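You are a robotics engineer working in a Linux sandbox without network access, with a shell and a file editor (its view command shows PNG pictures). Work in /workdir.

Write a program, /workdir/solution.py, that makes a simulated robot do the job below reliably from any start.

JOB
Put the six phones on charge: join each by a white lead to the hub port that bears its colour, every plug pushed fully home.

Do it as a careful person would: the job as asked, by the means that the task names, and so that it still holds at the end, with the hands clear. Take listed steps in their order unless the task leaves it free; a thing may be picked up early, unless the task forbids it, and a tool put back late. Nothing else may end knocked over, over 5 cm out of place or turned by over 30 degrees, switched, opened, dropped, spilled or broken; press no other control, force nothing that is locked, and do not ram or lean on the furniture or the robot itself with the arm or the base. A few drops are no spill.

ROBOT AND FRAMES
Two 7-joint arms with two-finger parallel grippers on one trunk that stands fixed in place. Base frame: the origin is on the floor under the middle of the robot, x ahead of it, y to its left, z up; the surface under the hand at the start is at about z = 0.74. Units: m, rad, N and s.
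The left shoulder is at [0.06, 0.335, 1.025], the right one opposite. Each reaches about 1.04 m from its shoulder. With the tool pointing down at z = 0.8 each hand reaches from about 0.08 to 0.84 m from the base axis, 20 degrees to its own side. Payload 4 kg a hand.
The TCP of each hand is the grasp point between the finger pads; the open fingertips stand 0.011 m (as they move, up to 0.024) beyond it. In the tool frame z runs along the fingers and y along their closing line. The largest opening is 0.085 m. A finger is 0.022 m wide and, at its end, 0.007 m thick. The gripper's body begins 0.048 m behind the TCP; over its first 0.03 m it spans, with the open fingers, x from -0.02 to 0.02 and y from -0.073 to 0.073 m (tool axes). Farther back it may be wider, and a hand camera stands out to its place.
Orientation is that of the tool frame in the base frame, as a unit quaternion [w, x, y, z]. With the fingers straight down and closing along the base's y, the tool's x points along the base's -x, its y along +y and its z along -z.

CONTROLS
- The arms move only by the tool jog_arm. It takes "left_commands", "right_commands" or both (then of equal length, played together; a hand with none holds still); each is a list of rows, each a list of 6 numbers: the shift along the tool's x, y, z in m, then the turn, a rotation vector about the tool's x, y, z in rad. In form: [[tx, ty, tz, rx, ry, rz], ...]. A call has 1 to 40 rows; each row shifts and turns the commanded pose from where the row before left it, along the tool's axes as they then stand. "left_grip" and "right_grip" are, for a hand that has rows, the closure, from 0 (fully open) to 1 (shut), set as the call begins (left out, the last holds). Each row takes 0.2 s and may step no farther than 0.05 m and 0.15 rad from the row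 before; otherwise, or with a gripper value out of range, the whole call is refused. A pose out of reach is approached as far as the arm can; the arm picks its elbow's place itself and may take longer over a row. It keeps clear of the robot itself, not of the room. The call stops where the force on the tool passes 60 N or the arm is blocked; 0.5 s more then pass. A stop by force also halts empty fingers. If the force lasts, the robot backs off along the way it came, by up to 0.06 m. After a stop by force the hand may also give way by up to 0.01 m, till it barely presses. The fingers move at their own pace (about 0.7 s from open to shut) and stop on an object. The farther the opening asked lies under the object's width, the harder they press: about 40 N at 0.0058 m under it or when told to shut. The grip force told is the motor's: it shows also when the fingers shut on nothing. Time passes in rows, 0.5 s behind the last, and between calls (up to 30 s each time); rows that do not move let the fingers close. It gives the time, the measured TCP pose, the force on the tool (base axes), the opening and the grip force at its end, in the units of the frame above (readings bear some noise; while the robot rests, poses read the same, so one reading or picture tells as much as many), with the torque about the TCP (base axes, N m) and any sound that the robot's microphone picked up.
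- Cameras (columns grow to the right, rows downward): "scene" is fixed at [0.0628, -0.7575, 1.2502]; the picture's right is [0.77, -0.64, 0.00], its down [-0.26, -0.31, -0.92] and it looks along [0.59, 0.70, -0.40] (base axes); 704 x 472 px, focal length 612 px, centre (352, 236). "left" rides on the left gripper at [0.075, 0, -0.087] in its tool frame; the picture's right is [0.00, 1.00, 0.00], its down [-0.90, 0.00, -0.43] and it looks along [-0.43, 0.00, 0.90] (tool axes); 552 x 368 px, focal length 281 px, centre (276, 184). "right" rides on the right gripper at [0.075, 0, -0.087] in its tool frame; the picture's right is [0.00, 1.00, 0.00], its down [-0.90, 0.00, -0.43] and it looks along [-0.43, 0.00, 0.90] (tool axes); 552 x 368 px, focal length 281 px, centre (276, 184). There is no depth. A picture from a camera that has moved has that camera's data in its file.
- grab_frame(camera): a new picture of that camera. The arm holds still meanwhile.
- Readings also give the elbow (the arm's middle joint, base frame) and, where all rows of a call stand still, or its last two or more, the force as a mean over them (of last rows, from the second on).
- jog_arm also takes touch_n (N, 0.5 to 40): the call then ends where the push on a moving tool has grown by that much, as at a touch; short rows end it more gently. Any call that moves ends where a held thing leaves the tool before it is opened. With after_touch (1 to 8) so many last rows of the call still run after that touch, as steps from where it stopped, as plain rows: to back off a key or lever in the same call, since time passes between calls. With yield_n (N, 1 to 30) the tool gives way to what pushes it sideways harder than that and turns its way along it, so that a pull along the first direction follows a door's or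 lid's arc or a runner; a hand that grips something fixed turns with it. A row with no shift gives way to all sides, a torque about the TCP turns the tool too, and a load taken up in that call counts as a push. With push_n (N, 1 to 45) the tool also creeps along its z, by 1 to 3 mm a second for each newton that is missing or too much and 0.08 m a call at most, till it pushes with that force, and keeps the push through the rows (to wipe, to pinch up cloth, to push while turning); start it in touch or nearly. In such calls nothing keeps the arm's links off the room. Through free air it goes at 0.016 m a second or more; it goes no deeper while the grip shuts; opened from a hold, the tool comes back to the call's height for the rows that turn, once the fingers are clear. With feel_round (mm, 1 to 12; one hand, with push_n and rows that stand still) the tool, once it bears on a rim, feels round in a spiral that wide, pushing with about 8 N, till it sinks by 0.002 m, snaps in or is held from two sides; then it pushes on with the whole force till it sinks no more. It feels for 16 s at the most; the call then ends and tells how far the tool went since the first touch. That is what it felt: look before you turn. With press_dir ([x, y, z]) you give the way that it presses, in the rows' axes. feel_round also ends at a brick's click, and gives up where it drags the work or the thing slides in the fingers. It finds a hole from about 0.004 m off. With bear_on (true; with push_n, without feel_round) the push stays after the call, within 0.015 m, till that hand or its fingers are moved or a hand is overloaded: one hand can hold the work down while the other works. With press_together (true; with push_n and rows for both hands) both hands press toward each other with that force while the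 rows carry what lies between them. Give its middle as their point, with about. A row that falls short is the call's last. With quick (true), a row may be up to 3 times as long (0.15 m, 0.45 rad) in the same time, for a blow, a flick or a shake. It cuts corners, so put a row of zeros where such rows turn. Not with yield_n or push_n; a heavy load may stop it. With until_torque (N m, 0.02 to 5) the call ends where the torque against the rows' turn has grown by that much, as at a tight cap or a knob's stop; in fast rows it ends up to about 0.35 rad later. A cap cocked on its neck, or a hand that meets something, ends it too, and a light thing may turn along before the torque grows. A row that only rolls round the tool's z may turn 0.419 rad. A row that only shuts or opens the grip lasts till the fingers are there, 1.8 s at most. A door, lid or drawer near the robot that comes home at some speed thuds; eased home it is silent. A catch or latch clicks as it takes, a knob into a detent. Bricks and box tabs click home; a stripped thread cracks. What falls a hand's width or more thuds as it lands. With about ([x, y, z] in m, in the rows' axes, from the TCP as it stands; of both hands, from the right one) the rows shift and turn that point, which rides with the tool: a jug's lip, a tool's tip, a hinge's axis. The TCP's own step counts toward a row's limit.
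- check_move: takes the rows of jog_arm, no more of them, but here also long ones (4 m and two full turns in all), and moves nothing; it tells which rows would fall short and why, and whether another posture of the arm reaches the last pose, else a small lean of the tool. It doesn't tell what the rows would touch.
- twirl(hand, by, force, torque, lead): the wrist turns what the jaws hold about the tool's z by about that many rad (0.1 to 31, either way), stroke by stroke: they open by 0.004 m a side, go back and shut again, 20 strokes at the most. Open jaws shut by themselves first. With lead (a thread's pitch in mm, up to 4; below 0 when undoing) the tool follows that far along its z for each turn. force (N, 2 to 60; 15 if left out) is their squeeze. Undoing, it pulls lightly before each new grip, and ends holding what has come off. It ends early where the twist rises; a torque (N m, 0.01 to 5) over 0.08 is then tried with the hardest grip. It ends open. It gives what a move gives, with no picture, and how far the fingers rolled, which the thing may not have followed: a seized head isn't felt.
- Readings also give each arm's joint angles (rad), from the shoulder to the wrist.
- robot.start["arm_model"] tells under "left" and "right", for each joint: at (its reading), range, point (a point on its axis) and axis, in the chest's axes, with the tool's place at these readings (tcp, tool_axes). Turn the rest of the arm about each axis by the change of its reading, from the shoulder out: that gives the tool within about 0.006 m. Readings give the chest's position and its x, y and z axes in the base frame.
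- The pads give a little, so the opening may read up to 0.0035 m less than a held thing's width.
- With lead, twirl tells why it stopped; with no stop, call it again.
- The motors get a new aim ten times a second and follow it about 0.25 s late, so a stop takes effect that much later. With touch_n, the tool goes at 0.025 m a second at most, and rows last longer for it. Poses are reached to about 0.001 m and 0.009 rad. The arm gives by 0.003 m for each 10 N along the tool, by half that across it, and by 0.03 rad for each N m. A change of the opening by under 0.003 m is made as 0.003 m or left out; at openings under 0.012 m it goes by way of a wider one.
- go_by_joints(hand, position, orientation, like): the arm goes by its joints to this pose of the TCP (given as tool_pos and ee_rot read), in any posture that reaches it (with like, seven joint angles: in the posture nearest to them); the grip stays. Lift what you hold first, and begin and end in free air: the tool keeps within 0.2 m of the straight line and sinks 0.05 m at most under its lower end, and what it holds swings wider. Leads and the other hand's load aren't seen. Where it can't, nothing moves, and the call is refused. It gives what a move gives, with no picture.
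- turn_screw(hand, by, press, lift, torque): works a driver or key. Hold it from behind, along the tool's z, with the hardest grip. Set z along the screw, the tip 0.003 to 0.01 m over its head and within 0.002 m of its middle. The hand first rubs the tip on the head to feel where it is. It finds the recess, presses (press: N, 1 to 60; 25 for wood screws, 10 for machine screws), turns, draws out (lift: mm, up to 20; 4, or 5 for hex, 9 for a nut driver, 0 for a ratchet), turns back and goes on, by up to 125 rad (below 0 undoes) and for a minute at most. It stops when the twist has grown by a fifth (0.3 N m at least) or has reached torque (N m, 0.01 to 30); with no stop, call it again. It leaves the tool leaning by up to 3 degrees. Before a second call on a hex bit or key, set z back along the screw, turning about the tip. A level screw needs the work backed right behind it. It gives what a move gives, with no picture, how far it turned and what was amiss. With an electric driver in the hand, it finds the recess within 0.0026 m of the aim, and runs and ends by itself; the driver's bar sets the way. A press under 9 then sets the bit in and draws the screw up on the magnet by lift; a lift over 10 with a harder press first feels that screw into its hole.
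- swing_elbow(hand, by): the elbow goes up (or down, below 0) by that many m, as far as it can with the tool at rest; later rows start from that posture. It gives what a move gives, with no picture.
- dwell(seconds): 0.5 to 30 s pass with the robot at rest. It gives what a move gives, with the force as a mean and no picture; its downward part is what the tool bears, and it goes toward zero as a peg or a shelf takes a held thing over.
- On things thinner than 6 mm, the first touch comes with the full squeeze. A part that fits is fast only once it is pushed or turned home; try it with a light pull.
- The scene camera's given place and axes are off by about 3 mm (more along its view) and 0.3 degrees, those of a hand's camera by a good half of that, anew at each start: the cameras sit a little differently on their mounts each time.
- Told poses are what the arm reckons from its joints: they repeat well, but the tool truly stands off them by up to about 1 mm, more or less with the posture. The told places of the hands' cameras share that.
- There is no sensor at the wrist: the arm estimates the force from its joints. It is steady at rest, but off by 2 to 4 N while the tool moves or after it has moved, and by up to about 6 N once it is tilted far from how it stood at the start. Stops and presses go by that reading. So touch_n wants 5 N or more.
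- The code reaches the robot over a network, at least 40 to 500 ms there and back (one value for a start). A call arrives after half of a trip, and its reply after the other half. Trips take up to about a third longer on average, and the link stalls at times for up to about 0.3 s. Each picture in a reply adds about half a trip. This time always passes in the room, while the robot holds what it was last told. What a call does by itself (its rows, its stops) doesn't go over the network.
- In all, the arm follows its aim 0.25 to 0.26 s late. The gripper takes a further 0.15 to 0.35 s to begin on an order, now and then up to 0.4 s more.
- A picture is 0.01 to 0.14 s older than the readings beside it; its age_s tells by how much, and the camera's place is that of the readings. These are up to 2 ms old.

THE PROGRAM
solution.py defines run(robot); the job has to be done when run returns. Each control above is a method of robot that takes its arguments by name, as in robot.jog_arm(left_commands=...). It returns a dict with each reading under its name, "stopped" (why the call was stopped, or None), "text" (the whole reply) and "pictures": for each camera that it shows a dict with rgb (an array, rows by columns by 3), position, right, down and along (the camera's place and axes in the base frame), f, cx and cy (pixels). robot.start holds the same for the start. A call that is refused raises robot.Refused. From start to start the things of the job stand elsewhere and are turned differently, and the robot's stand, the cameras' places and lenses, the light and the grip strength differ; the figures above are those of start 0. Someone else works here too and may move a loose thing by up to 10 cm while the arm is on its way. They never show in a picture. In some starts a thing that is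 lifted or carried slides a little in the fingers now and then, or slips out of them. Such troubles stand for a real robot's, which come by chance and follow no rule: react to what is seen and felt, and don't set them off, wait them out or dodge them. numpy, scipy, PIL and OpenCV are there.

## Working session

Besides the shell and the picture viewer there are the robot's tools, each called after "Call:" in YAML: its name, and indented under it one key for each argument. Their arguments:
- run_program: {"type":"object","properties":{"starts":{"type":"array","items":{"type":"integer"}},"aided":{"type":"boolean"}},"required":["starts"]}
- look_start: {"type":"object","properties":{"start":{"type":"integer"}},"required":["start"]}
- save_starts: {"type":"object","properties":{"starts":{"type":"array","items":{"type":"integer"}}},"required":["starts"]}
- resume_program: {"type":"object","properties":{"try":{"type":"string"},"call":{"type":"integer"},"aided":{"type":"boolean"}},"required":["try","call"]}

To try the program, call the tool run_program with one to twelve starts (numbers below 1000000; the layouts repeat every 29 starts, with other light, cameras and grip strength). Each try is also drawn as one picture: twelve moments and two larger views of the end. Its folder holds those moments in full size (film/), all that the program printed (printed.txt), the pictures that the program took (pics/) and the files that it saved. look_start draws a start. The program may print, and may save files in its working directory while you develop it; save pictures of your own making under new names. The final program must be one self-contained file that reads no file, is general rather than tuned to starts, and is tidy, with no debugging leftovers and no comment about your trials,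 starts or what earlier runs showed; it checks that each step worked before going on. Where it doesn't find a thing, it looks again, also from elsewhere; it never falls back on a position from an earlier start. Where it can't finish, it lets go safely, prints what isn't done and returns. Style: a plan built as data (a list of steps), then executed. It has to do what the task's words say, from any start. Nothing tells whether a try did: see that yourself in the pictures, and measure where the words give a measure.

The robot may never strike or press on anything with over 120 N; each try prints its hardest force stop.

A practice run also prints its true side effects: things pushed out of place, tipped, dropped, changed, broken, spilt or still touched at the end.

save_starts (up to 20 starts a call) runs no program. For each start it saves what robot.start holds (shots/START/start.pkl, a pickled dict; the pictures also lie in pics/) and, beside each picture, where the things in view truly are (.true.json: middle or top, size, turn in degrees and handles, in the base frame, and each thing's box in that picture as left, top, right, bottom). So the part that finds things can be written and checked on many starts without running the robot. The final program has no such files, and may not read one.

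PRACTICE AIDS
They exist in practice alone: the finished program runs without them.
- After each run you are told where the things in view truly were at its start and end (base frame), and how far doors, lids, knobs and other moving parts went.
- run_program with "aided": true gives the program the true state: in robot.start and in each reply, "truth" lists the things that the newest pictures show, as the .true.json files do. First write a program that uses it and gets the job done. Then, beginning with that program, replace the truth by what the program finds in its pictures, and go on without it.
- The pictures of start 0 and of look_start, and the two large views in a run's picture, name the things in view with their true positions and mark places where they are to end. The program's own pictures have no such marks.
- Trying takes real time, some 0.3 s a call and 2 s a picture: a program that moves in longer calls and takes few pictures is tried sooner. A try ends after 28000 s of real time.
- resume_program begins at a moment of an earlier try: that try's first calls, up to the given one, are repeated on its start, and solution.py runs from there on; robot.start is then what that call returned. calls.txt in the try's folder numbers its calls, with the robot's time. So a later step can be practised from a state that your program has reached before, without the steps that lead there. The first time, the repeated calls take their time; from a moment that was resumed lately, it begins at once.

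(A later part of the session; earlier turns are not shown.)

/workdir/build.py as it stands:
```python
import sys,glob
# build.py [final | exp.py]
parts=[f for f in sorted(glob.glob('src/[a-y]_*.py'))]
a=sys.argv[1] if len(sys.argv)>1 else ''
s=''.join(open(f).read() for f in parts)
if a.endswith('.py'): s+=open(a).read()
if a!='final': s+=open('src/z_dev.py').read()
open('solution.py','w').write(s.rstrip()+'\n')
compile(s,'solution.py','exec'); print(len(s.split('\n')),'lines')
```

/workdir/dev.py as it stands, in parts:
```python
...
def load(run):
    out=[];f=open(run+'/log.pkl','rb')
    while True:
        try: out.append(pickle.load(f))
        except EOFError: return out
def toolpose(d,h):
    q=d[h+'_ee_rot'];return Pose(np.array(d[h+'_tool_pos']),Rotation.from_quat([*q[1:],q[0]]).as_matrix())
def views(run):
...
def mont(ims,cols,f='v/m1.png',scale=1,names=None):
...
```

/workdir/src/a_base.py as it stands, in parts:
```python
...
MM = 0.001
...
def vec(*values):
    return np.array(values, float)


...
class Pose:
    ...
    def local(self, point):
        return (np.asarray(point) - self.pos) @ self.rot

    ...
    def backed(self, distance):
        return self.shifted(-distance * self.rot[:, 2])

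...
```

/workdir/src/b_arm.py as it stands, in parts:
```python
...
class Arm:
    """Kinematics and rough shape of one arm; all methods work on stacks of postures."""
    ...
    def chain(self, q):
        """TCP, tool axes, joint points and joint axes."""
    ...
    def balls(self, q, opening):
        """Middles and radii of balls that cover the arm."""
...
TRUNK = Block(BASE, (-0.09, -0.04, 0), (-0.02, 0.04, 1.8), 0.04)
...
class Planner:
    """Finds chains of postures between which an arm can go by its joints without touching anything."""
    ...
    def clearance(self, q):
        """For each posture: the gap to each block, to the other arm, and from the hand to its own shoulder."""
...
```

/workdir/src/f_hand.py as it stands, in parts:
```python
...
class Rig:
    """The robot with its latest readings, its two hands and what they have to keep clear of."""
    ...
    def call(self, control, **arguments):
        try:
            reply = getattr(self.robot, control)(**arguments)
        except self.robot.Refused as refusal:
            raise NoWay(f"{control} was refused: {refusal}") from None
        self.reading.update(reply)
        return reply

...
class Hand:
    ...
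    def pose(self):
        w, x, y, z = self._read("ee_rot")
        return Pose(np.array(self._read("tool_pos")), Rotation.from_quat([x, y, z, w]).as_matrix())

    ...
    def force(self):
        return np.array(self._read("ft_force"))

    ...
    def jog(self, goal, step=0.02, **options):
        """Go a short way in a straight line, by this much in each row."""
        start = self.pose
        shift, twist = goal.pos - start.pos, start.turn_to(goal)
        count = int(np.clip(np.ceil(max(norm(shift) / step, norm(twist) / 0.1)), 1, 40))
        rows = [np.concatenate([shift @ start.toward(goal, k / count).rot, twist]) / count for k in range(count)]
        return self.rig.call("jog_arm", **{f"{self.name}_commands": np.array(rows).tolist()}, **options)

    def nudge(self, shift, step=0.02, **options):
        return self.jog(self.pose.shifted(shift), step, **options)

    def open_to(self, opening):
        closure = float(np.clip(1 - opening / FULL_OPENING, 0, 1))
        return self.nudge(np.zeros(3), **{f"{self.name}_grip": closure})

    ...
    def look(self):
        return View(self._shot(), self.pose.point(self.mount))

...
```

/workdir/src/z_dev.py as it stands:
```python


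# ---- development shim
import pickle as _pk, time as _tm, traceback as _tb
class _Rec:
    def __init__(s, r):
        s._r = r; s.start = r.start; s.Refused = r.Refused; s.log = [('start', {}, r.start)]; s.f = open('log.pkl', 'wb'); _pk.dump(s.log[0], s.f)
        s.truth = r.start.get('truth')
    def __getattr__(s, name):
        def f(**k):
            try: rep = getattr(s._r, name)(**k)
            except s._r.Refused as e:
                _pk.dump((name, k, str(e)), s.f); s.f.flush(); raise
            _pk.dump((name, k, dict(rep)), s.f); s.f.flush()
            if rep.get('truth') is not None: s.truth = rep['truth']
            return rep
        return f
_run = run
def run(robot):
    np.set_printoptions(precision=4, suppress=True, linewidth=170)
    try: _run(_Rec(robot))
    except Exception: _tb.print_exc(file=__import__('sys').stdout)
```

View /workdir/v/m1.png

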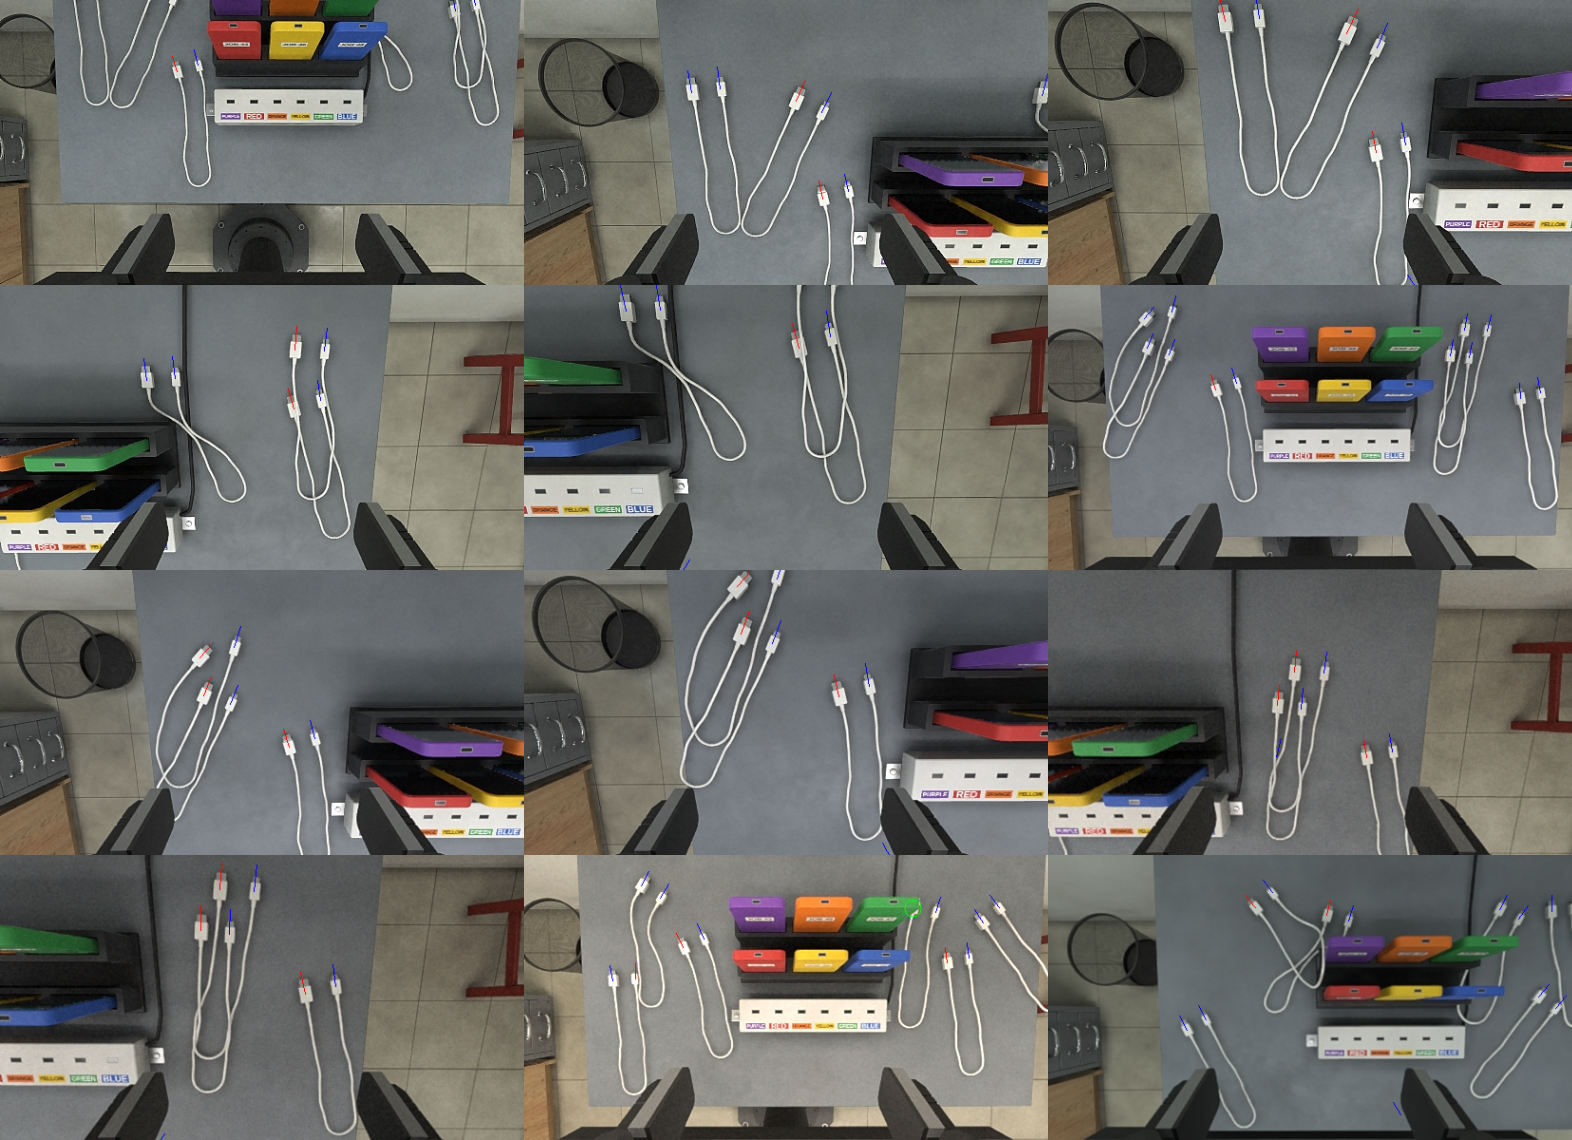

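View /workdir/runs/011_start1/film.png

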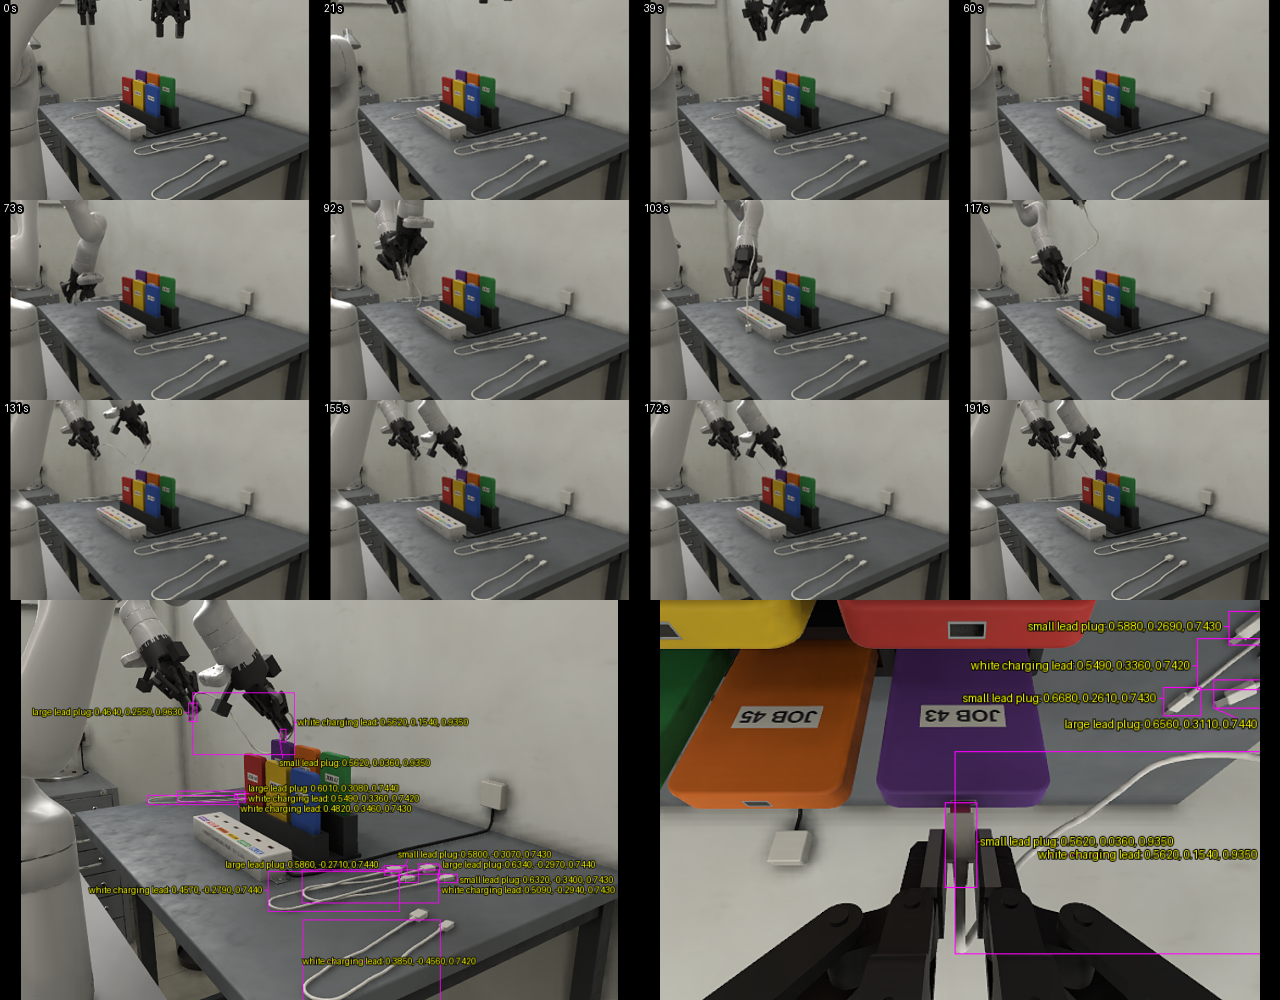

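```bash
cd /workdir && python3 - <<'E'
from dev import *
V=views('runs/011_start1')
print([(v[0],v[1][0]) for v in V])
mont([v[2].rgb for v in V[-14:-2]],3,names=[v[0] for v in V[-14:-2]],scale=.85)
L=load('runs/011_start1')
for i,(n,k,r) in enumerate(L):
    if 62<=i<=76 and n=='jog_arm': print(i,len(k.get('right_commands',[])),k.get('touch_n'),r['right_tool_pos'],r['right_ft_force'],r['stopped'])
print(L[68][2]['text'][:900])
L=load('runs/011_start0');st={}
for n,k,r in L[:-1]: st.update(r)
print({k:v for k,v in st.items() if 'joint' in k or 'pos' in k})
E
```

```text
[(1, 'l'), (2, 'r'), (5, 'l'), (7, 'l'), (9, 'l'), (14, 'l'), (17, 'l'), (30, 'r'), (32, 'r'), (34, 'r'), (36, 'r'), (38, 'r'), (48, 'l'), (50, 'l'), (52, 'l'), (54, 'l'), (56, 'l'), (64, 'r'), (66, 'r'), (69, 'r'), (109, 'r')]
67 3 None [0.5586, 0.0232, 0.9562] [0.6, 0.5, 2.2] None
68 11 6 [0.5597, 0.0235, 0.9551] [0.8, -0.4, 1.4] stopped in row 9 (right hand): the force on the tool changed by as much as was asked; the commanded pose now lies on the row's line, as far along as the tool got
70 1 None [0.5595, 0.0237, 0.9577] [0.8, 0.1, 0.7] None
71 1 None [0.5582, 0.037, 0.9582] [1.4, -0.7, 1.1] None
72 8 6 [0.5587, 0.0375, 0.9547] [0.2, -0.6, 1.7] stopped in row 8 (right hand): the force on the tool changed by as much as was asked; the commanded pose now lies on the row's line, as far along as the tool got
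73 1 None [0.5584, 0.0362, 0.9571] [-0.2, -0.1, -0.7] None
74 1 None [0.5592, 0.036, 0.9578] [-0.8, -0.3, -0.6] None
75 8 6 [0.5596, 0.0369, 0.9546] [-0.9, 0.5, 3.7] stopped in row 8 (right hand): the force on the tool changed by as much as was asked; the commanded pose now lies on the row's line, as far along as the tool got
76 1 None [0.5596, 0.0355, 0.9575] [0.3, -1.3, -1.5] None
t: 136.7
left_tool_pos: [0.4616, 0.2595, 0.9811]
left_ee_rot: [0.26, 0.477, 0.826, -0.15]
left_ft_force: [-0.3, -1.4, -1.7]
left_moment: [-0.01, -0.06, 0.04]
left_width: 0.0159
left_grasp_force: 38.8
left_joint angles: [0.374, 0.234, 0.764, 2.091, -0.941, 1.023, -1.148]
left_elbow: [0.1571, 0.2999, 1.4329]
right_tool_pos: [0.5597, 0.0235, 0.9551]
right_ee_rot: [0.304, 0.001, 0.953, 0.003]
right_ft_force: [0.8, -0.4, 1.4]
right_moment: [-0.09, 0.32, -0.03]
right_width: 0.0124
right_grasp_force: 39.1
right_joint angles: [0.616, 0.571, -0.332, 1.623, -2.162, -0.784, -1.522]
right_elbow: [0.2469, -0.2049, 1.3798]
right joints allow a turn about the tool's z of: [2.094, -4.712]
chest position: [-0.0001, 0.0, 1.0248]
chest axes: [[1.0, 0.0, 0.0], [0.0, 1.0, 0.0], [0.0, 0.0, 1.0]]
stopped in row 9 (right hand): the force on the tool changed by as much as was asked; the commanded pose now lies o
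{'left_tool_pos': [0.4227, -0.001, 1.2853], 'left_joint angles': [0.049, 0.133, -0.068, 1.599, -1.229, 1.407, 1.682], 'right_tool_pos': [0.4153, -0.0135, 0.8307], 'right_joint angles': [0.569, 0.653, 0.298, 2.014, -1.25, 0.824, -0.754], 'chest position': [-0.0, 0.0, 1.0248], "left joints allow a turn about the tool's z of": [4.363, -3.142], "right joints allow a turn about the tool's z of": [2.269, -5.934]}
```

View /workdir/v/m1.png

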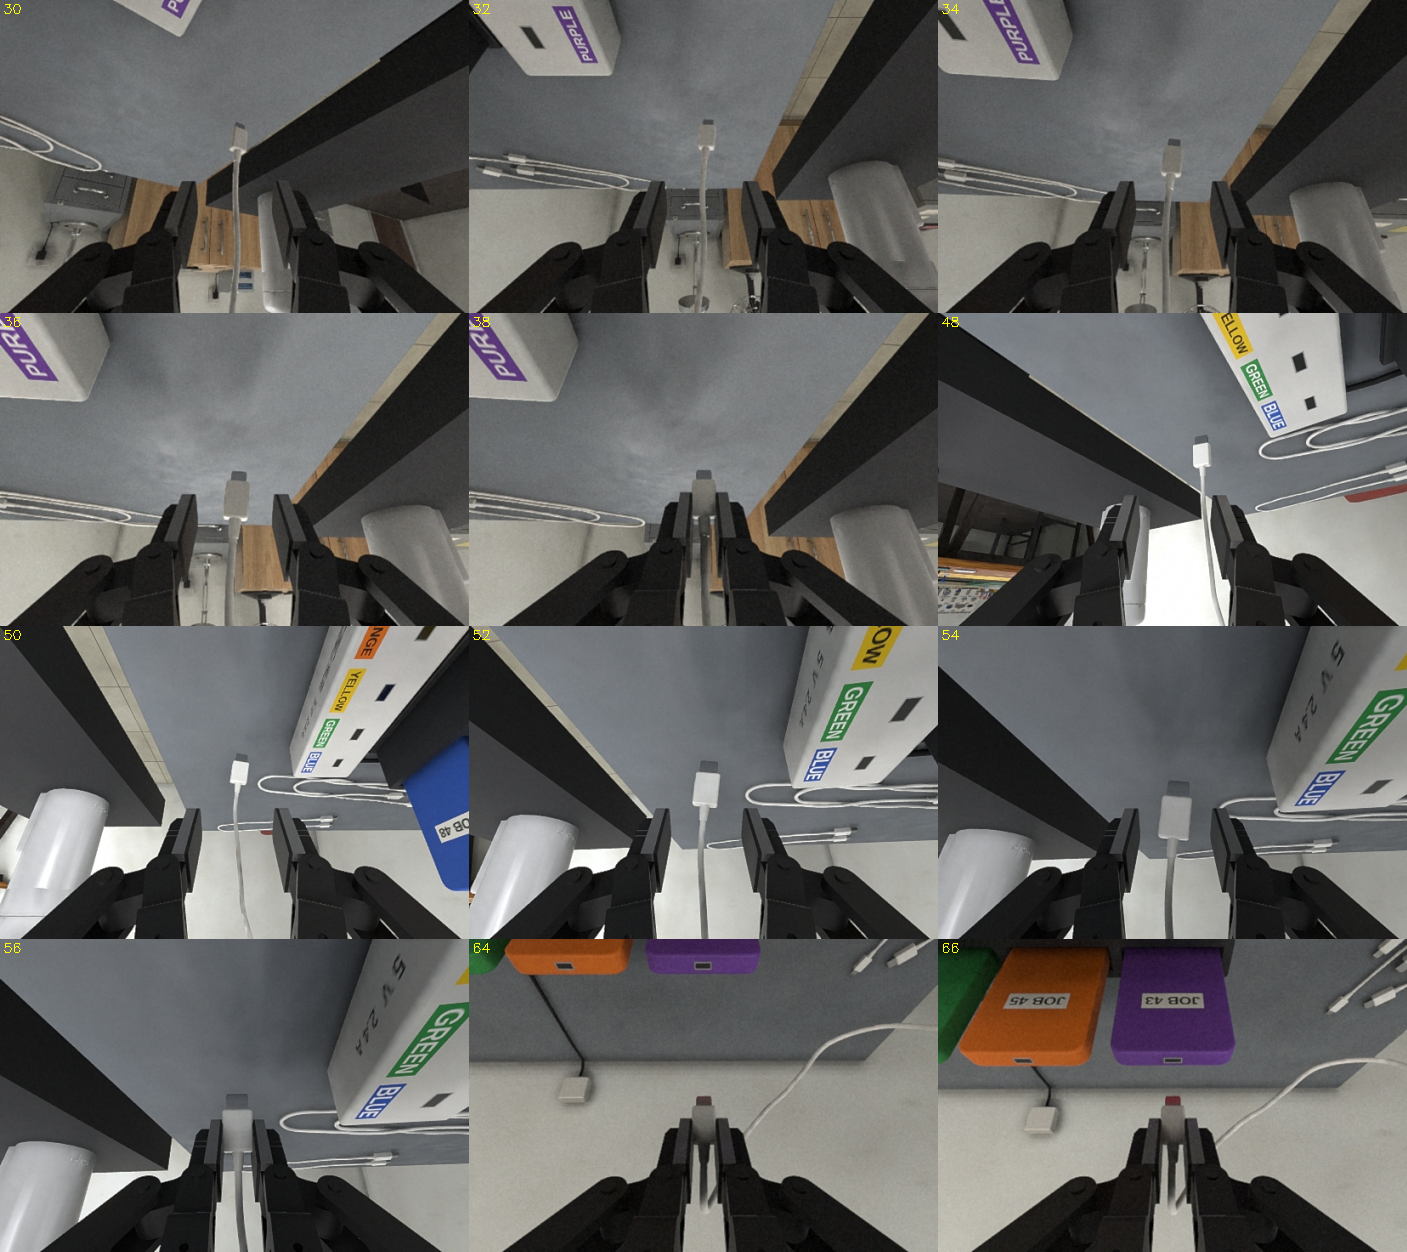

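```bash
cd /workdir && python3 - <<'E'
from dev import *
V=views('runs/011_start1')
mont([v[2].rgb[125:245,206:346] for v in V[-3:]],3,names=[v[0] for v in V[-3:]],scale=3.6)
for v in V[-3:]: print(v[0],v[3]['right_tool_pos'],[(x['name'][:12],x['centre'],x.get('tilt'),x.get('yaw')) for x in v[4] if x['centre'][2]>.8])
print([x for x in V[-1][4] if 'plug' not in x['name'] and 'lead' not in x['name']][:3])
print(toolpose(V[-1][3],'right').local(V[-1][2].eye))
E
```

```text
66 [0.5582, 0.0384, 0.9791] [('white chargi', [0.567, 0.154, 0.953], None, None), ('large lead p', [0.464, 0.255, 0.963], 12, -150.0), ('small lead p', [0.563, 0.038, 0.96], 0, -90.0)]
69 [0.5597, 0.0235, 0.9551] [('white chargi', [0.564, 0.148, 0.941], None, None), ('large lead p', [0.464, 0.255, 0.963], 12, -150.0), ('small lead p', [0.564, 0.023, 0.936], 0, -90.0)]
109 [0.557, 0.0366, 0.955] [('white chargi', [0.562, 0.154, 0.935], None, None), ('large lead p', [0.464, 0.255, 0.963], 12, -150.0), ('small lead p', [0.562, 0.036, 0.935], 1, -90.0)]
[]
[ 0.0743 -0.0003 -0.0842]
```

View /workdir/v/m1.png

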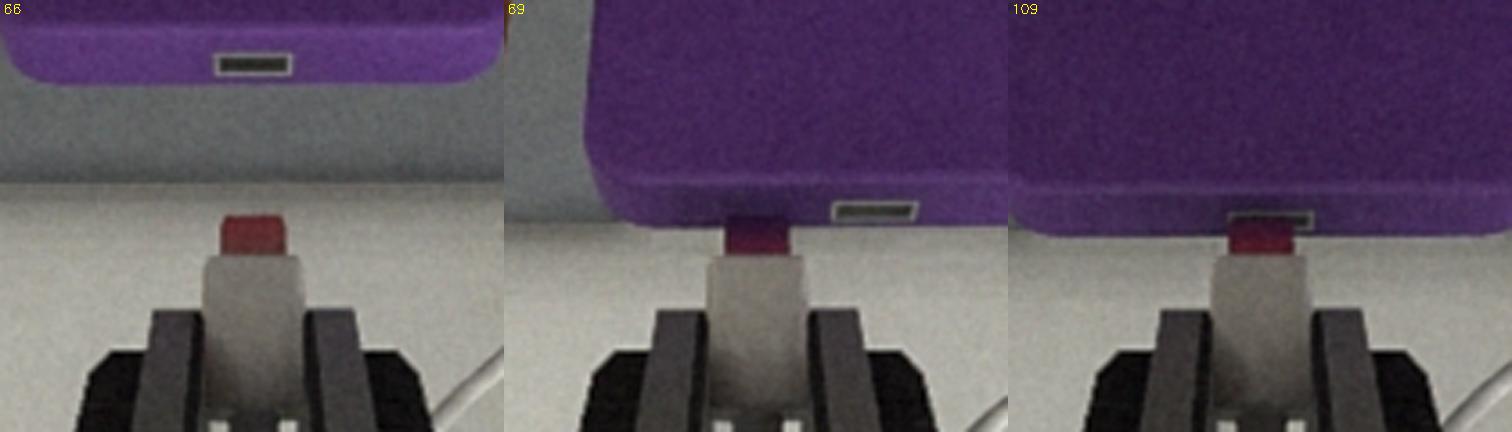

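```bash
cd /workdir && cat > /tmp/d5.py <<'E'
import sys; sys.path.insert(0,'/workdir')
from dev import *
for run in ('runs/011_start0','runs/011_start1'):
    L=load('/workdir/'+run);st=dict(L[0][2]);A={h:Arm(st['arm_model'][h],np.array(st['chest position'])) for h in('left','right')}
    for i,(n,k,r) in enumerate(L):
        if n=='go_by_joints' and (isinstance(r,str) or abs(k['like'][6]-st[k['hand']+'_joint angles'][6])>2):
            h=k['hand'];o='left' if h=='right' else 'right';q0=np.array(st[h+'_joint angles']);q=np.linspace(q0,k['like'],9)
            m,rad=A[o].balls(np.array([st[o+'_joint angles']]),st[o+'_width'])
            P=Planner(A[h],st[h+'_width'],[TRUNK],(m[0],rad))
            print(run,i,h,r if isinstance(r,str) else 'ok %.1f s'%(r['t']-st['t']),q0,np.round(k['like'],2));
            if i>30: print(np.hstack([A[h].chain(q)[0],P.clearance(q)]).round(3))
        if not isinstance(r,str): st.update(r)
E
python3 /tmp/d5.py
cat >> src/z_dev.py <<'E'
def _restore(robot, run, call):
    f = open(f'/workdir/runs/{run}/log.pkl', 'rb'); st = {}
    for i in range(call + 1):
        r = _pk.load(f)[2]
        if not isinstance(r, str): st.update(r)
    st.update(robot.start); robot.start = st
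E
cat > exp3.py <<'E'
def peck(h, shift, lift=0.008, off=vec(-0.004,0.004,0)):
    R=h.pose.rot
    moves=[lift*Z]+[off+shift]+[-off]+[-(lift-.002)*Z]+[-MM*Z]*7
    return h.rig.call('jog_arm',right_commands=[list(m@R)+[0,0,0] for m in moves],touch_n=6)
def run(robot):
    _restore(robot,'011_start1',69)
    rig=Rig(robot);h=rig.right
    rim=h.pose.pos[2];c=vec(.5578,.0382,rim)
    for dx,dy in [(-1.5,0),(-1,0),(-.5,0),(0,0),(.5,0),(1,0),(1.5,0),(2,0),(0,-1.5),(0,-1),(0,-.5),(0,.5),(0,1),(0,1.5),(0,0),(0,0),(0,0)]:
        t=rig.reading['t']
        r=peck(h,(c+vec(dx,dy,0)*MM-h.pose.pos)*vec(1,1,0))
        print((dx,dy),((h.pose.pos-c)*1e3).round(1),h.force,round(r['t']-t,1),(r['stopped'] or '')[:17])
        if h.pose.pos[2]<rim-.0012:
            h.look()
            h.nudge((rim-h.pose.pos[2])*Z)
            c=c
E
python3 build.py exp3.py
```

```text
runs/011_start0 4 left ok 11.4 s [ 0.002  0.19  -0.456  1.4    0.084  1.571  2.691] [ 1.    0.19  0.    1.34  0.29  1.42 -1.01]
runs/011_start0 11 right ok 12.4 s [-1.052  0.422 -1.501  1.379  0.424  1.716  2.766] [-0.21  0.41  0.    1.41 -0.6   1.49 -1.26]
runs/011_start0 38 left it found no way there; nothing moved [ 0.049  0.133 -0.068  1.599 -1.229  1.407  1.682] [-0.15  0.2   0.01  1.88 -0.64  1.25 -1.14]
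[[ 0.423 -0.001  1.285  0.257  0.134  0.411]
 [ 0.433  0.021  1.249  0.258  0.148  0.389]
 [ 0.44   0.044  1.213  0.259  0.167  0.365]
 [ 0.444  0.069  1.178  0.259  0.186  0.347]
 [ 0.444  0.095  1.145  0.26   0.191  0.335]
 [ 0.441  0.122  1.114  0.261  0.184  0.321]
 [ 0.435  0.15   1.084  0.261  0.186  0.295]
 [ 0.427  0.178  1.056  0.262  0.194  0.271]
 [ 0.415  0.207  1.031  0.263  0.212  0.252]]
runs/011_start1 4 left ok 10.4 s [-0.56   0.461 -1.419  1.482  0.456  1.585  2.306] [ 1.    0.19  0.    1.34  0.29  1.43 -1.01]
runs/011_start1 11 right ok 12.1 s [-1.049  0.422 -1.496  1.377  0.424  1.717  2.768] [-0.26  0.19  0.01  1.72 -0.59  1.44 -1.16]
runs/011_start1 39 left ok 11.1 s [ 0.716 -0.185  0.857  1.852 -1.072  1.614  1.752] [ 0.31  0.15  1.06  2.02 -0.56  1.53 -0.64]
[[0.321 0.12  1.286 0.262 0.136 0.301]
 [0.34  0.141 1.248 0.26  0.152 0.277]
 [0.353 0.165 1.21  0.258 0.167 0.257]
 [0.361 0.191 1.174 0.256 0.188 0.242]
 [0.364 0.22  1.14  0.255 0.189 0.232]
 [0.36  0.249 1.108 0.254 0.183 0.217]
 [0.352 0.278 1.079 0.254 0.186 0.189]
 [0.338 0.307 1.053 0.254 0.196 0.165]
 [0.32  0.334 1.029 0.255 0.213 0.145]]
1113 lines
```

Call:
resume_program:
  try: "011_start1"
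  call: 69
  aided: true

```text
start 1: the program ran to its end; ended at 190 s after 17 calls; force stops 0; side effects: charge lead a is still touched; charge lead b is still touched; picture: runs/012_start1/film.png
truly, at the start (base frame, m): white charging lead middle [0.549, 0.336, 0.742]; large lead plug middle [0.656, 0.311, 0.744], turned -135.0 degrees; small lead plug middle [0.668, 0.261, 0.743], turned -110.0 degrees; white charging lead middle [0.482, 0.346, 0.743]; large lead plug middle [0.601, 0.308, 0.744], turned -116.0 degrees; small lead plug middle [0.588, 0.269, 0.743], turned -115.0 degrees; white charging lead middle [0.404, 0.138, 0.742]; large lead plug middle [0.522, 0.179, 0.744], turned -73.0 degrees; small lead plug middle [0.534, 0.139, 0.743], turned -73.0 degrees; white charging lead middle [0.509, -0.294, 0.743]; large lead plug middle [0.634, -0.297, 0.744], turned -97.0 degrees; small lead plug middle [0.632, -0.34, 0.743], turned -98.0 degrees; white charging lead middle [0.457, -0.279, 0.744]; large lead plug middle [0.586, -0.271, 0.744], turned -95.0 degrees; small lead plug middle [0.58, -0.307, 0.743], turned -95.0 degrees; white charging lead middle [0.385, -0.456, 0.742]
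truly, at the end (base frame, m): white charging lead middle [0.549, 0.336, 0.742]; large lead plug middle [0.656, 0.311, 0.744], turned -135.0 degrees; small lead plug middle [0.668, 0.261, 0.743], turned -110.0 degrees; white charging lead middle [0.482, 0.346, 0.743]; large lead plug middle [0.601, 0.308, 0.744], turned -116.0 degrees; small lead plug middle [0.588, 0.269, 0.743], turned -115.0 degrees; white charging lead middle [0.563, 0.155, 0.935]; large lead plug middle [0.464, 0.255, 0.963], turned -150.0 degrees; small lead plug middle [0.562, 0.038, 0.935], turned -90.0 degrees; white charging lead middle [0.509, -0.294, 0.743]; large lead plug middle [0.634, -0.297, 0.744], turned -97.0 degrees; small lead plug middle [0.632, -0.34, 0.743], turned -98.0 degrees; white charging lead middle [0.457, -0.279, 0.744]; large lead plug middle [0.586, -0.271, 0.744], turned -95.0 degrees; small lead plug middle [0.58, -0.307, 0.743], turned -95.0 degrees; white charging lead middle [0.385, -0.456, 0.742]
(-1.5, 0) [-1.6  0.6 -0.8] [ 1.5 -1.2  3.1] 3.8 stopped in row 11
(-1, 0) [-0.9  0.  -0.9] [-0.2 -1.   1. ] 3.4 stopped in row 11
(-0.5, 0) [-1.1  0.1 -0.8] [ 1.4 -1.   2.8] 3.1 stopped in row 11
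(0, 0) [-0.3  0.5 -0.9] [-0.3  0.3  6.7] 3.0 
(0.5, 0) [ 1.   0.6 -0.7] [ 0.9 -0.9  2.1] 2.2 stopped in row 6 
(1, 0) [ 0.8  0.4 -1. ] [-2.3  0.4  8.1] 3.0 
(1.5, 0) [ 1.7 -1.3 -0.7] [ 0.  -0.2  1.3] 2.4 stopped in row 7 
(2, 0) [ 1.5  0.  -1. ] [0.5 0.  1.8] 3.2 stopped in row 11
(0, -1.5) [ 0.8 -1.  -0.8] [-0.1 -0.2  2.8] 3.4 stopped in row 11
(0, -1) [-0.4 -1.6 -0.7] [-0.1  0.2  1.4] 3.4 stopped in row 11
(0, -0.5) [-0.2 -0.1 -0.9] [0.7 0.4 2.5] 3.2 stopped in row 11
(0, 0.5) [ 0.2 -0.1 -1. ] [ 1.1 -0.8  7.8] 3.1 
(0, 1) [-0.1  0.9 -1.1] [-0.1 -0.8  2.3] 2.3 stopped in row 7 
(0, 1.5) [-0.2  1.4 -0.7] [ 0.9 -0.5  1.8] 3.3 stopped in row 11
(0, 0) [ 0.1  0.9 -0.8] [-1.4 -1.4  3.2] 3.3 stopped in row 11
(0, 0) [ 0.  -0.1 -0.9] [0.4 1.1 1.7] 3.4 stopped in row 11
(0, 0) [-0.7  0.1 -0.6] [0.1 0.1 2.8] 3.2 stopped in row 11
```

```bash
cd /workdir && python3 - <<'E'
s=open('exp3.py').read()
s=s[:s.index("    for dx,dy in")]+'''    for dx,dy in [(-.4,0),(-.4,0),(.4,0),(-1.2,0)]:
        r=peck(h,(c+vec(dx,dy,0)*MM-h.pose.pos)*vec(1,1,0))
        print((dx,dy),((h.pose.pos-c)*1e3).round(1),h.force)
        h.look()
        for k in range(7):
            r=h.nudge(-.0015*Z,step=MM)
            print('   ',((h.pose.pos-c)*1e3).round(1),h.force,[l for l in r['text'].split('\\n') if 'heard' in l])
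            if h.force[2]>28: break
        h.look()
        if h.pose.pos[2]<rim-.004: break
        h.nudge(.2*MM*h.force[2]*Z)
'''
open('exp3.py','w').write(s)
E
python3 build.py exp3.py
```

```text
1116 lines
```

Call:
resume_program:
  try: "011_start1"
  call: 69

```text
start 1: the program ran to its end; ended at 183 s after 44 calls; force stops 0; side effects: charge lead a is still touched; charge lead b is still touched; picture: runs/013_start1/film.png
truly, at the start (base frame, m): white charging lead middle [0.549, 0.336, 0.742]; large lead plug middle [0.656, 0.311, 0.744], turned -135.0 degrees; small lead plug middle [0.668, 0.261, 0.743], turned -110.0 degrees; white charging lead middle [0.482, 0.346, 0.743]; large lead plug middle [0.601, 0.308, 0.744], turned -116.0 degrees; small lead plug middle [0.588, 0.269, 0.743], turned -115.0 degrees; white charging lead middle [0.404, 0.138, 0.742]; large lead plug middle [0.522, 0.179, 0.744], turned -73.0 degrees; small lead plug middle [0.534, 0.139, 0.743], turned -73.0 degrees; white charging lead middle [0.509, -0.294, 0.743]; large lead plug middle [0.634, -0.297, 0.744], turned -97.0 degrees; small lead plug middle [0.632, -0.34, 0.743], turned -98.0 degrees; white charging lead middle [0.457, -0.279, 0.744]; large lead plug middle [0.586, -0.271, 0.744], turned -95.0 degrees; small lead plug middle [0.58, -0.307, 0.743], turned -95.0 degrees; white charging lead middle [0.385, -0.456, 0.742]
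truly, at the end (base frame, m): white charging lead middle [0.549, 0.336, 0.742]; large lead plug middle [0.656, 0.311, 0.744], turned -135.0 degrees; small lead plug middle [0.668, 0.261, 0.743], turned -110.0 degrees; white charging lead middle [0.482, 0.346, 0.743]; large lead plug middle [0.601, 0.308, 0.744], turned -116.0 degrees; small lead plug middle [0.588, 0.269, 0.743], turned -115.0 degrees; white charging lead middle [0.563, 0.155, 0.935]; large lead plug middle [0.464, 0.255, 0.963], turned -150.0 degrees; small lead plug middle [0.563, 0.038, 0.934], turned -90.0 degrees; white charging lead middle [0.509, -0.294, 0.743]; large lead plug middle [0.634, -0.297, 0.744], turned -97.0 degrees; small lead plug middle [0.632, -0.34, 0.743], turned -98.0 degrees; white charging lead middle [0.457, -0.279, 0.744]; large lead plug middle [0.586, -0.271, 0.744], turned -95.0 degrees; small lead plug middle [0.58, -0.307, 0.743], turned -95.0 degrees; white charging lead middle [0.385, -0.456, 0.742]
(-0.4, 0) [ 0.   0.3 -0.6] [ 1.  -0.2  2.4]
    [-0.3  0.2 -0.6] [ 1.9 -0.3  4.7] []
    [-0.3  0.2 -0.6] [ 1.4 -1.   7.7] []
    [-0.2  0.2 -0.6] [ 1.3 -1.8  9. ] []
    [ 0.   0.3 -0.9] [ 0.9 -1.8  9.8] []
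    [ 0.1  0.7 -1.5] [ 0.4 -2.  11.5] []
    [-0.1  0.6 -1.5] [-0.2 -1.7 12.9] []
    [ 0.7  0.7 -2.1] [-0.7 -1.7 13.2] []
(-0.4, 0) [ 0.5  0.1 -1.9] [0.1 0.6 2.3]
    [ 0.   0.  -1.9] [0.4 1.3 4.7] []
    [-0.6  0.3 -1.9] [0.5 1.2 6.7] []
    [-0.3  0.3 -2. ] [1.1 1.2 7.8] []
    [-0.1  0.3 -2. ] [ 1.1  0.7 10.8] []
    [-0.1  0.3 -2. ] [ 0.5  0.4 12.1] []
    [ 0.1  0.  -2. ] [-0.3 -0.2 14.8] []
    [ 0.   0.  -2.1] [-0.5 -0.4 16.1] []
(0.4, 0) [ 1.2  0.1 -1.9] [ 0.8 -0.3  0.7]
    [ 0.3  0.1 -2. ] [0.2 0.4 4.6] []
    [-0.2  0.2 -2. ] [1.3 0.3 5.6] []
    [ 0.2  0.2 -2. ] [0.6 0.6 7.1] []
    [ 0.8  0.1 -2. ] [ 0.7 -0.7  9.2] []
    [ 0.8  0.1 -2.1] [ 0.6 -0.8 10.5] []
    [ 0.9  0.  -2.1] [ 0.1 -1.3 12.9] []
    [ 0.9  0.  -2.1] [-0.3 -1.4 14.5] []
(-1.2, 0) [-0.4  0.2 -1.9] [0.2 0.5 1.5]
    [-1.5  0.1 -2. ] [0.6 1.2 3.2] []
    [-1.3  0.1 -2.1] [ 0.3 -0.1  6.7] []
    [-1.   0.1 -2.1] [0.7 0.3 8.7] []
    [-0.5  0.1 -2.1] [ 0.2 -0.2 11.4] []
    [-0.2  0.1 -2.1] [-0.3 -0.2 12.1] []
    [-0.1  0.1 -2.1] [-1.  -0.6 13.4] []
    [-0.1  0.1 -2.1] [-1.9 -1.1 16. ] []
```

```bash
cd /workdir && cat >> dev.py <<'E'
def shots(run):
    "pictures of a resumed run: (call, hand, rgb, readings, truth)"
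    L=load(run);st=dict(L[0][2]);out=[]
    for i,(n,k,r) in enumerate(L):
        if isinstance(r,str): continue
        st.update(r)
        if n=='grab_frame': out.append((i,k['camera'],r['pictures'][k['camera']]['rgb'],dict(st),r.get('truth')))
    return out
E
python3 - <<'E'
from dev import *
V=shots('runs/013_start1')
mont([v[2][160:255,236:316] for v in V],4,names=[v[0] for v in V],scale=4.2)
for v in V: print(v[0],v[3]['right_tool_pos'],v[3]['right_ee_rot'],v[3]['right_ft_force'],v[3]['right_moment'])
E
```

```text
2 [0.5578, 0.0385, 0.9545] [0.297, 0.001, 0.955, 0.002] [1.0, -0.2, 2.4] [-0.05, 0.47, -0.15]
10 [0.5585, 0.0389, 0.953] [0.302, 0.003, 0.953, 0.004] [-0.7, -1.7, 13.2] [-0.17, 0.08, -0.31]
13 [0.5583, 0.0383, 0.9532] [0.299, 0.001, 0.954, 0.003] [0.1, 0.6, 2.3] [0.02, 0.39, -0.16]
21 [0.5578, 0.0382, 0.953] [0.304, 0.002, 0.953, 0.005] [-0.5, -0.4, 16.1] [-0.04, 0.5, -0.28]
24 [0.559, 0.0383, 0.9532] [0.298, 0.001, 0.955, 0.003] [0.8, -0.3, 0.7] [0.04, 0.49, -0.15]
32 [0.5587, 0.0382, 0.953] [0.304, 0.002, 0.953, 0.005] [-0.3, -1.4, 14.5] [0.03, 0.5, -0.07]
35 [0.5574, 0.0384, 0.9532] [0.3, 0.001, 0.954, 0.002] [0.2, 0.5, 1.5] [-0.1, 0.26, -0.16]
43 [0.5577, 0.0383, 0.953] [0.305, 0.001, 0.952, 0.004] [-1.9, -1.1, 16.0] [0.0, 0.19, -0.19]
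```

View /workdir/v/m1.png

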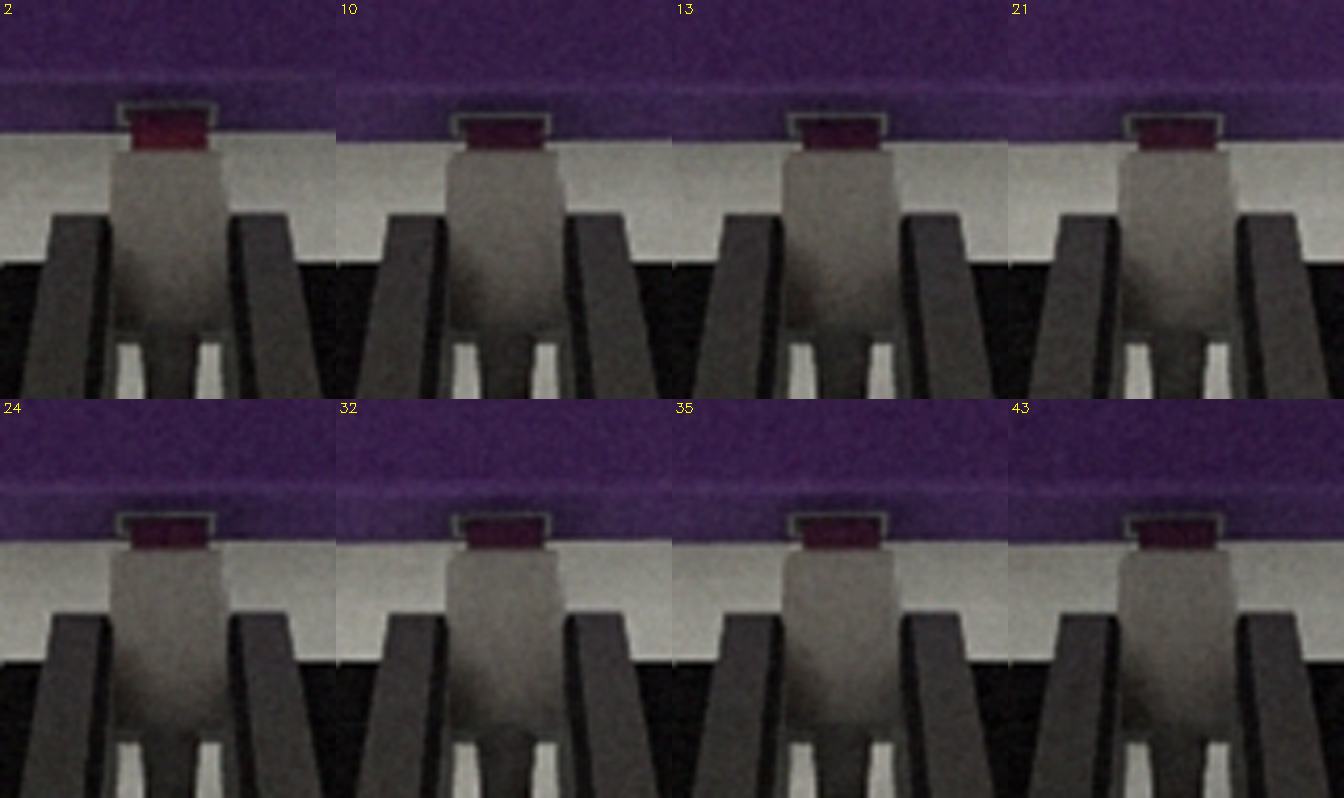

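```bash
cd /workdir && cat > exp3.py <<'E'
def run(robot):
    _restore(robot,'011_start1',69)
    rig=Rig(robot);h=rig.right
    rim=h.pose.pos[2];c=vec(.5578,.0382,rim)
    def show(t=''): print(t,((h.pose.pos-c)*1e3).round(1),h.force,end=' |')
    for n,(dx,dy) in enumerate([(-2,0),(-2,.6),(-2,-.6),(-2,1.1),(-2,-1.1),(-2,0)]):
        h.nudge(.012*Z)
        h.nudge(c+vec(dx,dy,5)*MM-h.pose.pos)
        h.nudge(-.014*Z,step=MM,touch_n=6);show(f'\n{dx,dy}')
        while h.force[2]<4: h.nudge(-2*MM*Z)
        z0=h.pose.pos[2];show()
        for k in range(10):
            h.nudge(vec(.8*MM,.7*(c[1]+dy*MM-h.pose.pos[1]),0));show()
            if h.pose.pos[2]<z0-.7*MM: print('IN');break
    h.nudge(vec(-1.5*MM,0,0));show()
    for k in range(12):
        r=h.nudge(-.003*Z,step=MM);show('\n');print([l for l in r['text'].split('\n') if 'heard' in l],end='')
        if h.force[2]>38: break
    h.look()
    h.nudge(.6*MM*h.force[2]*Z);show('\n')
    h.open_to(.024);h.look();h.jog(h.pose.backed(.05));h.look()
    print([(x['name'],x['centre'],x.get('tilt')) for x in robot.truth if x['centre'][2]>.8])
E
python3 build.py exp3.py
```

```text
1119 lines
```

Call:
resume_program:
  try: "011_start1"
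  call: 69
  aided: true

```text
start 1: the program ran to its end; ended at 246 s after 102 calls; force stops 0; side effects: charge lead a is still touched; picture: runs/014_start1/film.png
truly, at the start (base frame, m): white charging lead middle [0.549, 0.336, 0.742]; large lead plug middle [0.656, 0.311, 0.744], turned -135.0 degrees; small lead plug middle [0.668, 0.261, 0.743], turned -110.0 degrees; white charging lead middle [0.482, 0.346, 0.743]; large lead plug middle [0.601, 0.308, 0.744], turned -116.0 degrees; small lead plug middle [0.588, 0.269, 0.743], turned -115.0 degrees; white charging lead middle [0.404, 0.138, 0.742]; large lead plug middle [0.522, 0.179, 0.744], turned -73.0 degrees; small lead plug middle [0.534, 0.139, 0.743], turned -73.0 degrees; white charging lead middle [0.509, -0.294, 0.743]; large lead plug middle [0.634, -0.297, 0.744], turned -97.0 degrees; small lead plug middle [0.632, -0.34, 0.743], turned -98.0 degrees; white charging lead middle [0.457, -0.279, 0.744]; large lead plug middle [0.586, -0.271, 0.744], turned -95.0 degrees; small lead plug middle [0.58, -0.307, 0.743], turned -95.0 degrees; white charging lead middle [0.385, -0.456, 0.742]
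truly, at the end (base frame, m): white charging lead middle [0.549, 0.336, 0.742]; large lead plug middle [0.656, 0.311, 0.744], turned -135.0 degrees; small lead plug middle [0.668, 0.261, 0.743], turned -110.0 degrees; white charging lead middle [0.482, 0.346, 0.743]; large lead plug middle [0.601, 0.308, 0.744], turned -116.0 degrees; small lead plug middle [0.588, 0.269, 0.743], turned -115.0 degrees; white charging lead middle [0.562, 0.156, 0.932]; large lead plug middle [0.464, 0.255, 0.963], turned -150.0 degrees; small lead plug middle [0.562, 0.039, 0.929], turned -89.0 degrees; white charging lead middle [0.509, -0.294, 0.743]; large lead plug middle [0.634, -0.297, 0.744], turned -97.0 degrees; small lead plug middle [0.632, -0.34, 0.743], turned -98.0 degrees; white charging lead middle [0.457, -0.279, 0.744]; large lead plug middle [0.586, -0.271, 0.744], turned -95.0 degrees; small lead plug middle [0.58, -0.307, 0.743], turned -95.0 degrees; white charging lead middle [0.385, -0.456, 0.742]
1.  -0.5] [-4.2  0.9  5.3] | [ 3.3  1.  -0.5] [-5.3  1.2  5.4] |
(-2, -0.6) [-0.8 -0.2 -0.3] [-0.2  0.6  2.4] | [-0.7 -0.3 -0.3] [-0.4 -0.2  4.8] | [-0.7 -0.3 -0.3] [-0.4  0.   4.6] | [ 0.4 -0.3 -0.3] [-0.2 -0.7  5.7] | [ 1.3 -0.4 -0.2] [-0.4 -0.9  5.5] | [ 2.  -0.5 -0.2] [-0.2 -0.5  5.4] | [ 2.5 -0.5 -0.2] [-0.6 -0.4  6.1] | [ 3.  -0.4 -0.1] [-2.   0.1  5.9] | [ 3.1 -0.4 -0.1] [-2.8 -0.1  6.1] | [ 3.3 -0.3 -0.2] [-4.6 -0.4  6.9] | [ 3.3 -0.3 -0.2] [-4.5 -0.3  6.5] | [ 3.4 -0.4 -0.2] [-5.9 -0.2  6.8] |
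(-2, 1.1) [-0.9  1.1 -1.2] [-0.2 -0.6  1.9] | [-1.5  1.  -1. ] [1.  0.4 4.7] | [-1.5  1.  -1. ] [1.3 0.2 4.8] | [ 0.   1.2 -1.1] [-0.5 -0.4  4.6] | [ 0.7  0.9 -1.1] [ 0.2 -0.6  4.2] | [ 1.7  1.1 -1.1] [ 0.4 -1.3  4.3] | [ 2.3  1.3 -1. ] [-1.1 -1.5  4.5] | [ 2.4  1.2 -1. ] [-1.2 -0.8  4.4] | [ 3.   1.4 -0.8] [-1.9 -1.   5. ] | [ 3.1  1.4 -0.8] [-3.8 -1.1  5.3] | [ 3.2  1.3 -0.8] [-4.9 -0.8  5.5] | [ 3.2  1.3 -0.8] [-5.  -0.8  5.4] |
(-2, -1.1) [-1.  -0.6 -0.4] [ 0.4 -1.   3.5] | [-0.7 -0.6 -0.5] [ 0.6 -1.6  5.1] | [-0.5 -0.6 -0.5] [ 0.5 -1.6  5.2] | [-0.1 -0.6 -0.3] [ 0.4 -0.3  4.8] | [ 0.6 -0.6 -0.4] [ 0.1 -0.7  4.7] | [ 2.1 -0.7 -0.3] [-0.9 -0.1  4. ] | [ 2.1 -0.7 -0.3] [-0.7  0.   4. ] | [ 2.2 -0.8 -0.3] [-1.5  0.8  3.9] | [ 2.9 -1.1 -0.2] [-1.9  1.6  3.5] | [ 3.1 -1.1 -0.2] [-4.4  1.2  4.1] | [ 3.1 -1.1 -0.2] [-4.5  1.1  4.5] | [ 3.3 -1.  -0.2] [-7.3  0.3  4.9] |
(-2, 0) [-0.6  0.2 -1. ] [-0.1 -1.   1.3] | [-0.8  0.2 -1.1] [ 0.5 -0.7  4. ] | [-0.9  0.2 -1. ] [ 0.5 -0.6  3.7] | [-0.3  0.2 -1. ] [-0.2 -0.5  3.9] | [ 1.4  0.3 -1. ] [-0.8 -1.4  5.4] | [ 2.   0.2 -1.1] [-0.2 -0.2  3.9] | [ 2.3  0.2 -1.1] [-0.9 -0.5  4.4] | [ 2.3  0.2 -1.1] [-1.4 -0.6  4.6] | [ 3.1  0.1 -1.1] [-2.6 -0.5  4.6] | [ 3.2  0.1 -1.1] [-5.3 -1.1  5.1] | [ 3.2  0.1 -1.1] [-5.2 -1.1  5. ] | [ 3.3  0.1 -1.1] [-6.6 -0.9  5.3] | [ 3.3  0.1 -1.1] [-5.8 -1.1  5.1] |
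 [ 3.2  0.1 -1.1] [-6.5 -2.2  9. ] |[]
 [ 3.1  0.3 -2. ] [-6.1 -1.5 11.1] |[]
 [ 3.1  0.8 -2.4] [-7.3 -2.8 14.8] |[]
 [ 2.8  0.6 -3.1] [-7.2 -3.5 17.1] |[]
 [ 2.8  0.6 -3.2] [-8.1 -4.4 21. ] |[]
 [ 2.9  0.8 -6.4] [-8.7 -4.7 22.1] |['heard: snap']
 [ 2.8  0.8 -6.4] [-8.1 -4.3 25. ] |[]
 [ 2.8  0.8 -6.5] [-9.2 -5.  29. ] |[]
 [ 2.9  0.8 -6.6] [-10.   -5.8  32.9] |[]
 [ 2.9  0.8 -6.6] [-11.4  -6.6  36.8] |[]
 [ 2.9  0.8 -6.7] [-13.9  -8.7  41.2] |[]
 [ 3.6  0.9 -6.5] [-3.3 -1.4  6.4] |[('white charging lead', [0.562, 0.156, 0.932], None), ('large lead plug', [0.464, 0.255, 0.963], 12), ('small lead plug', [0.562, 0.039, 0.929], 1)]
```

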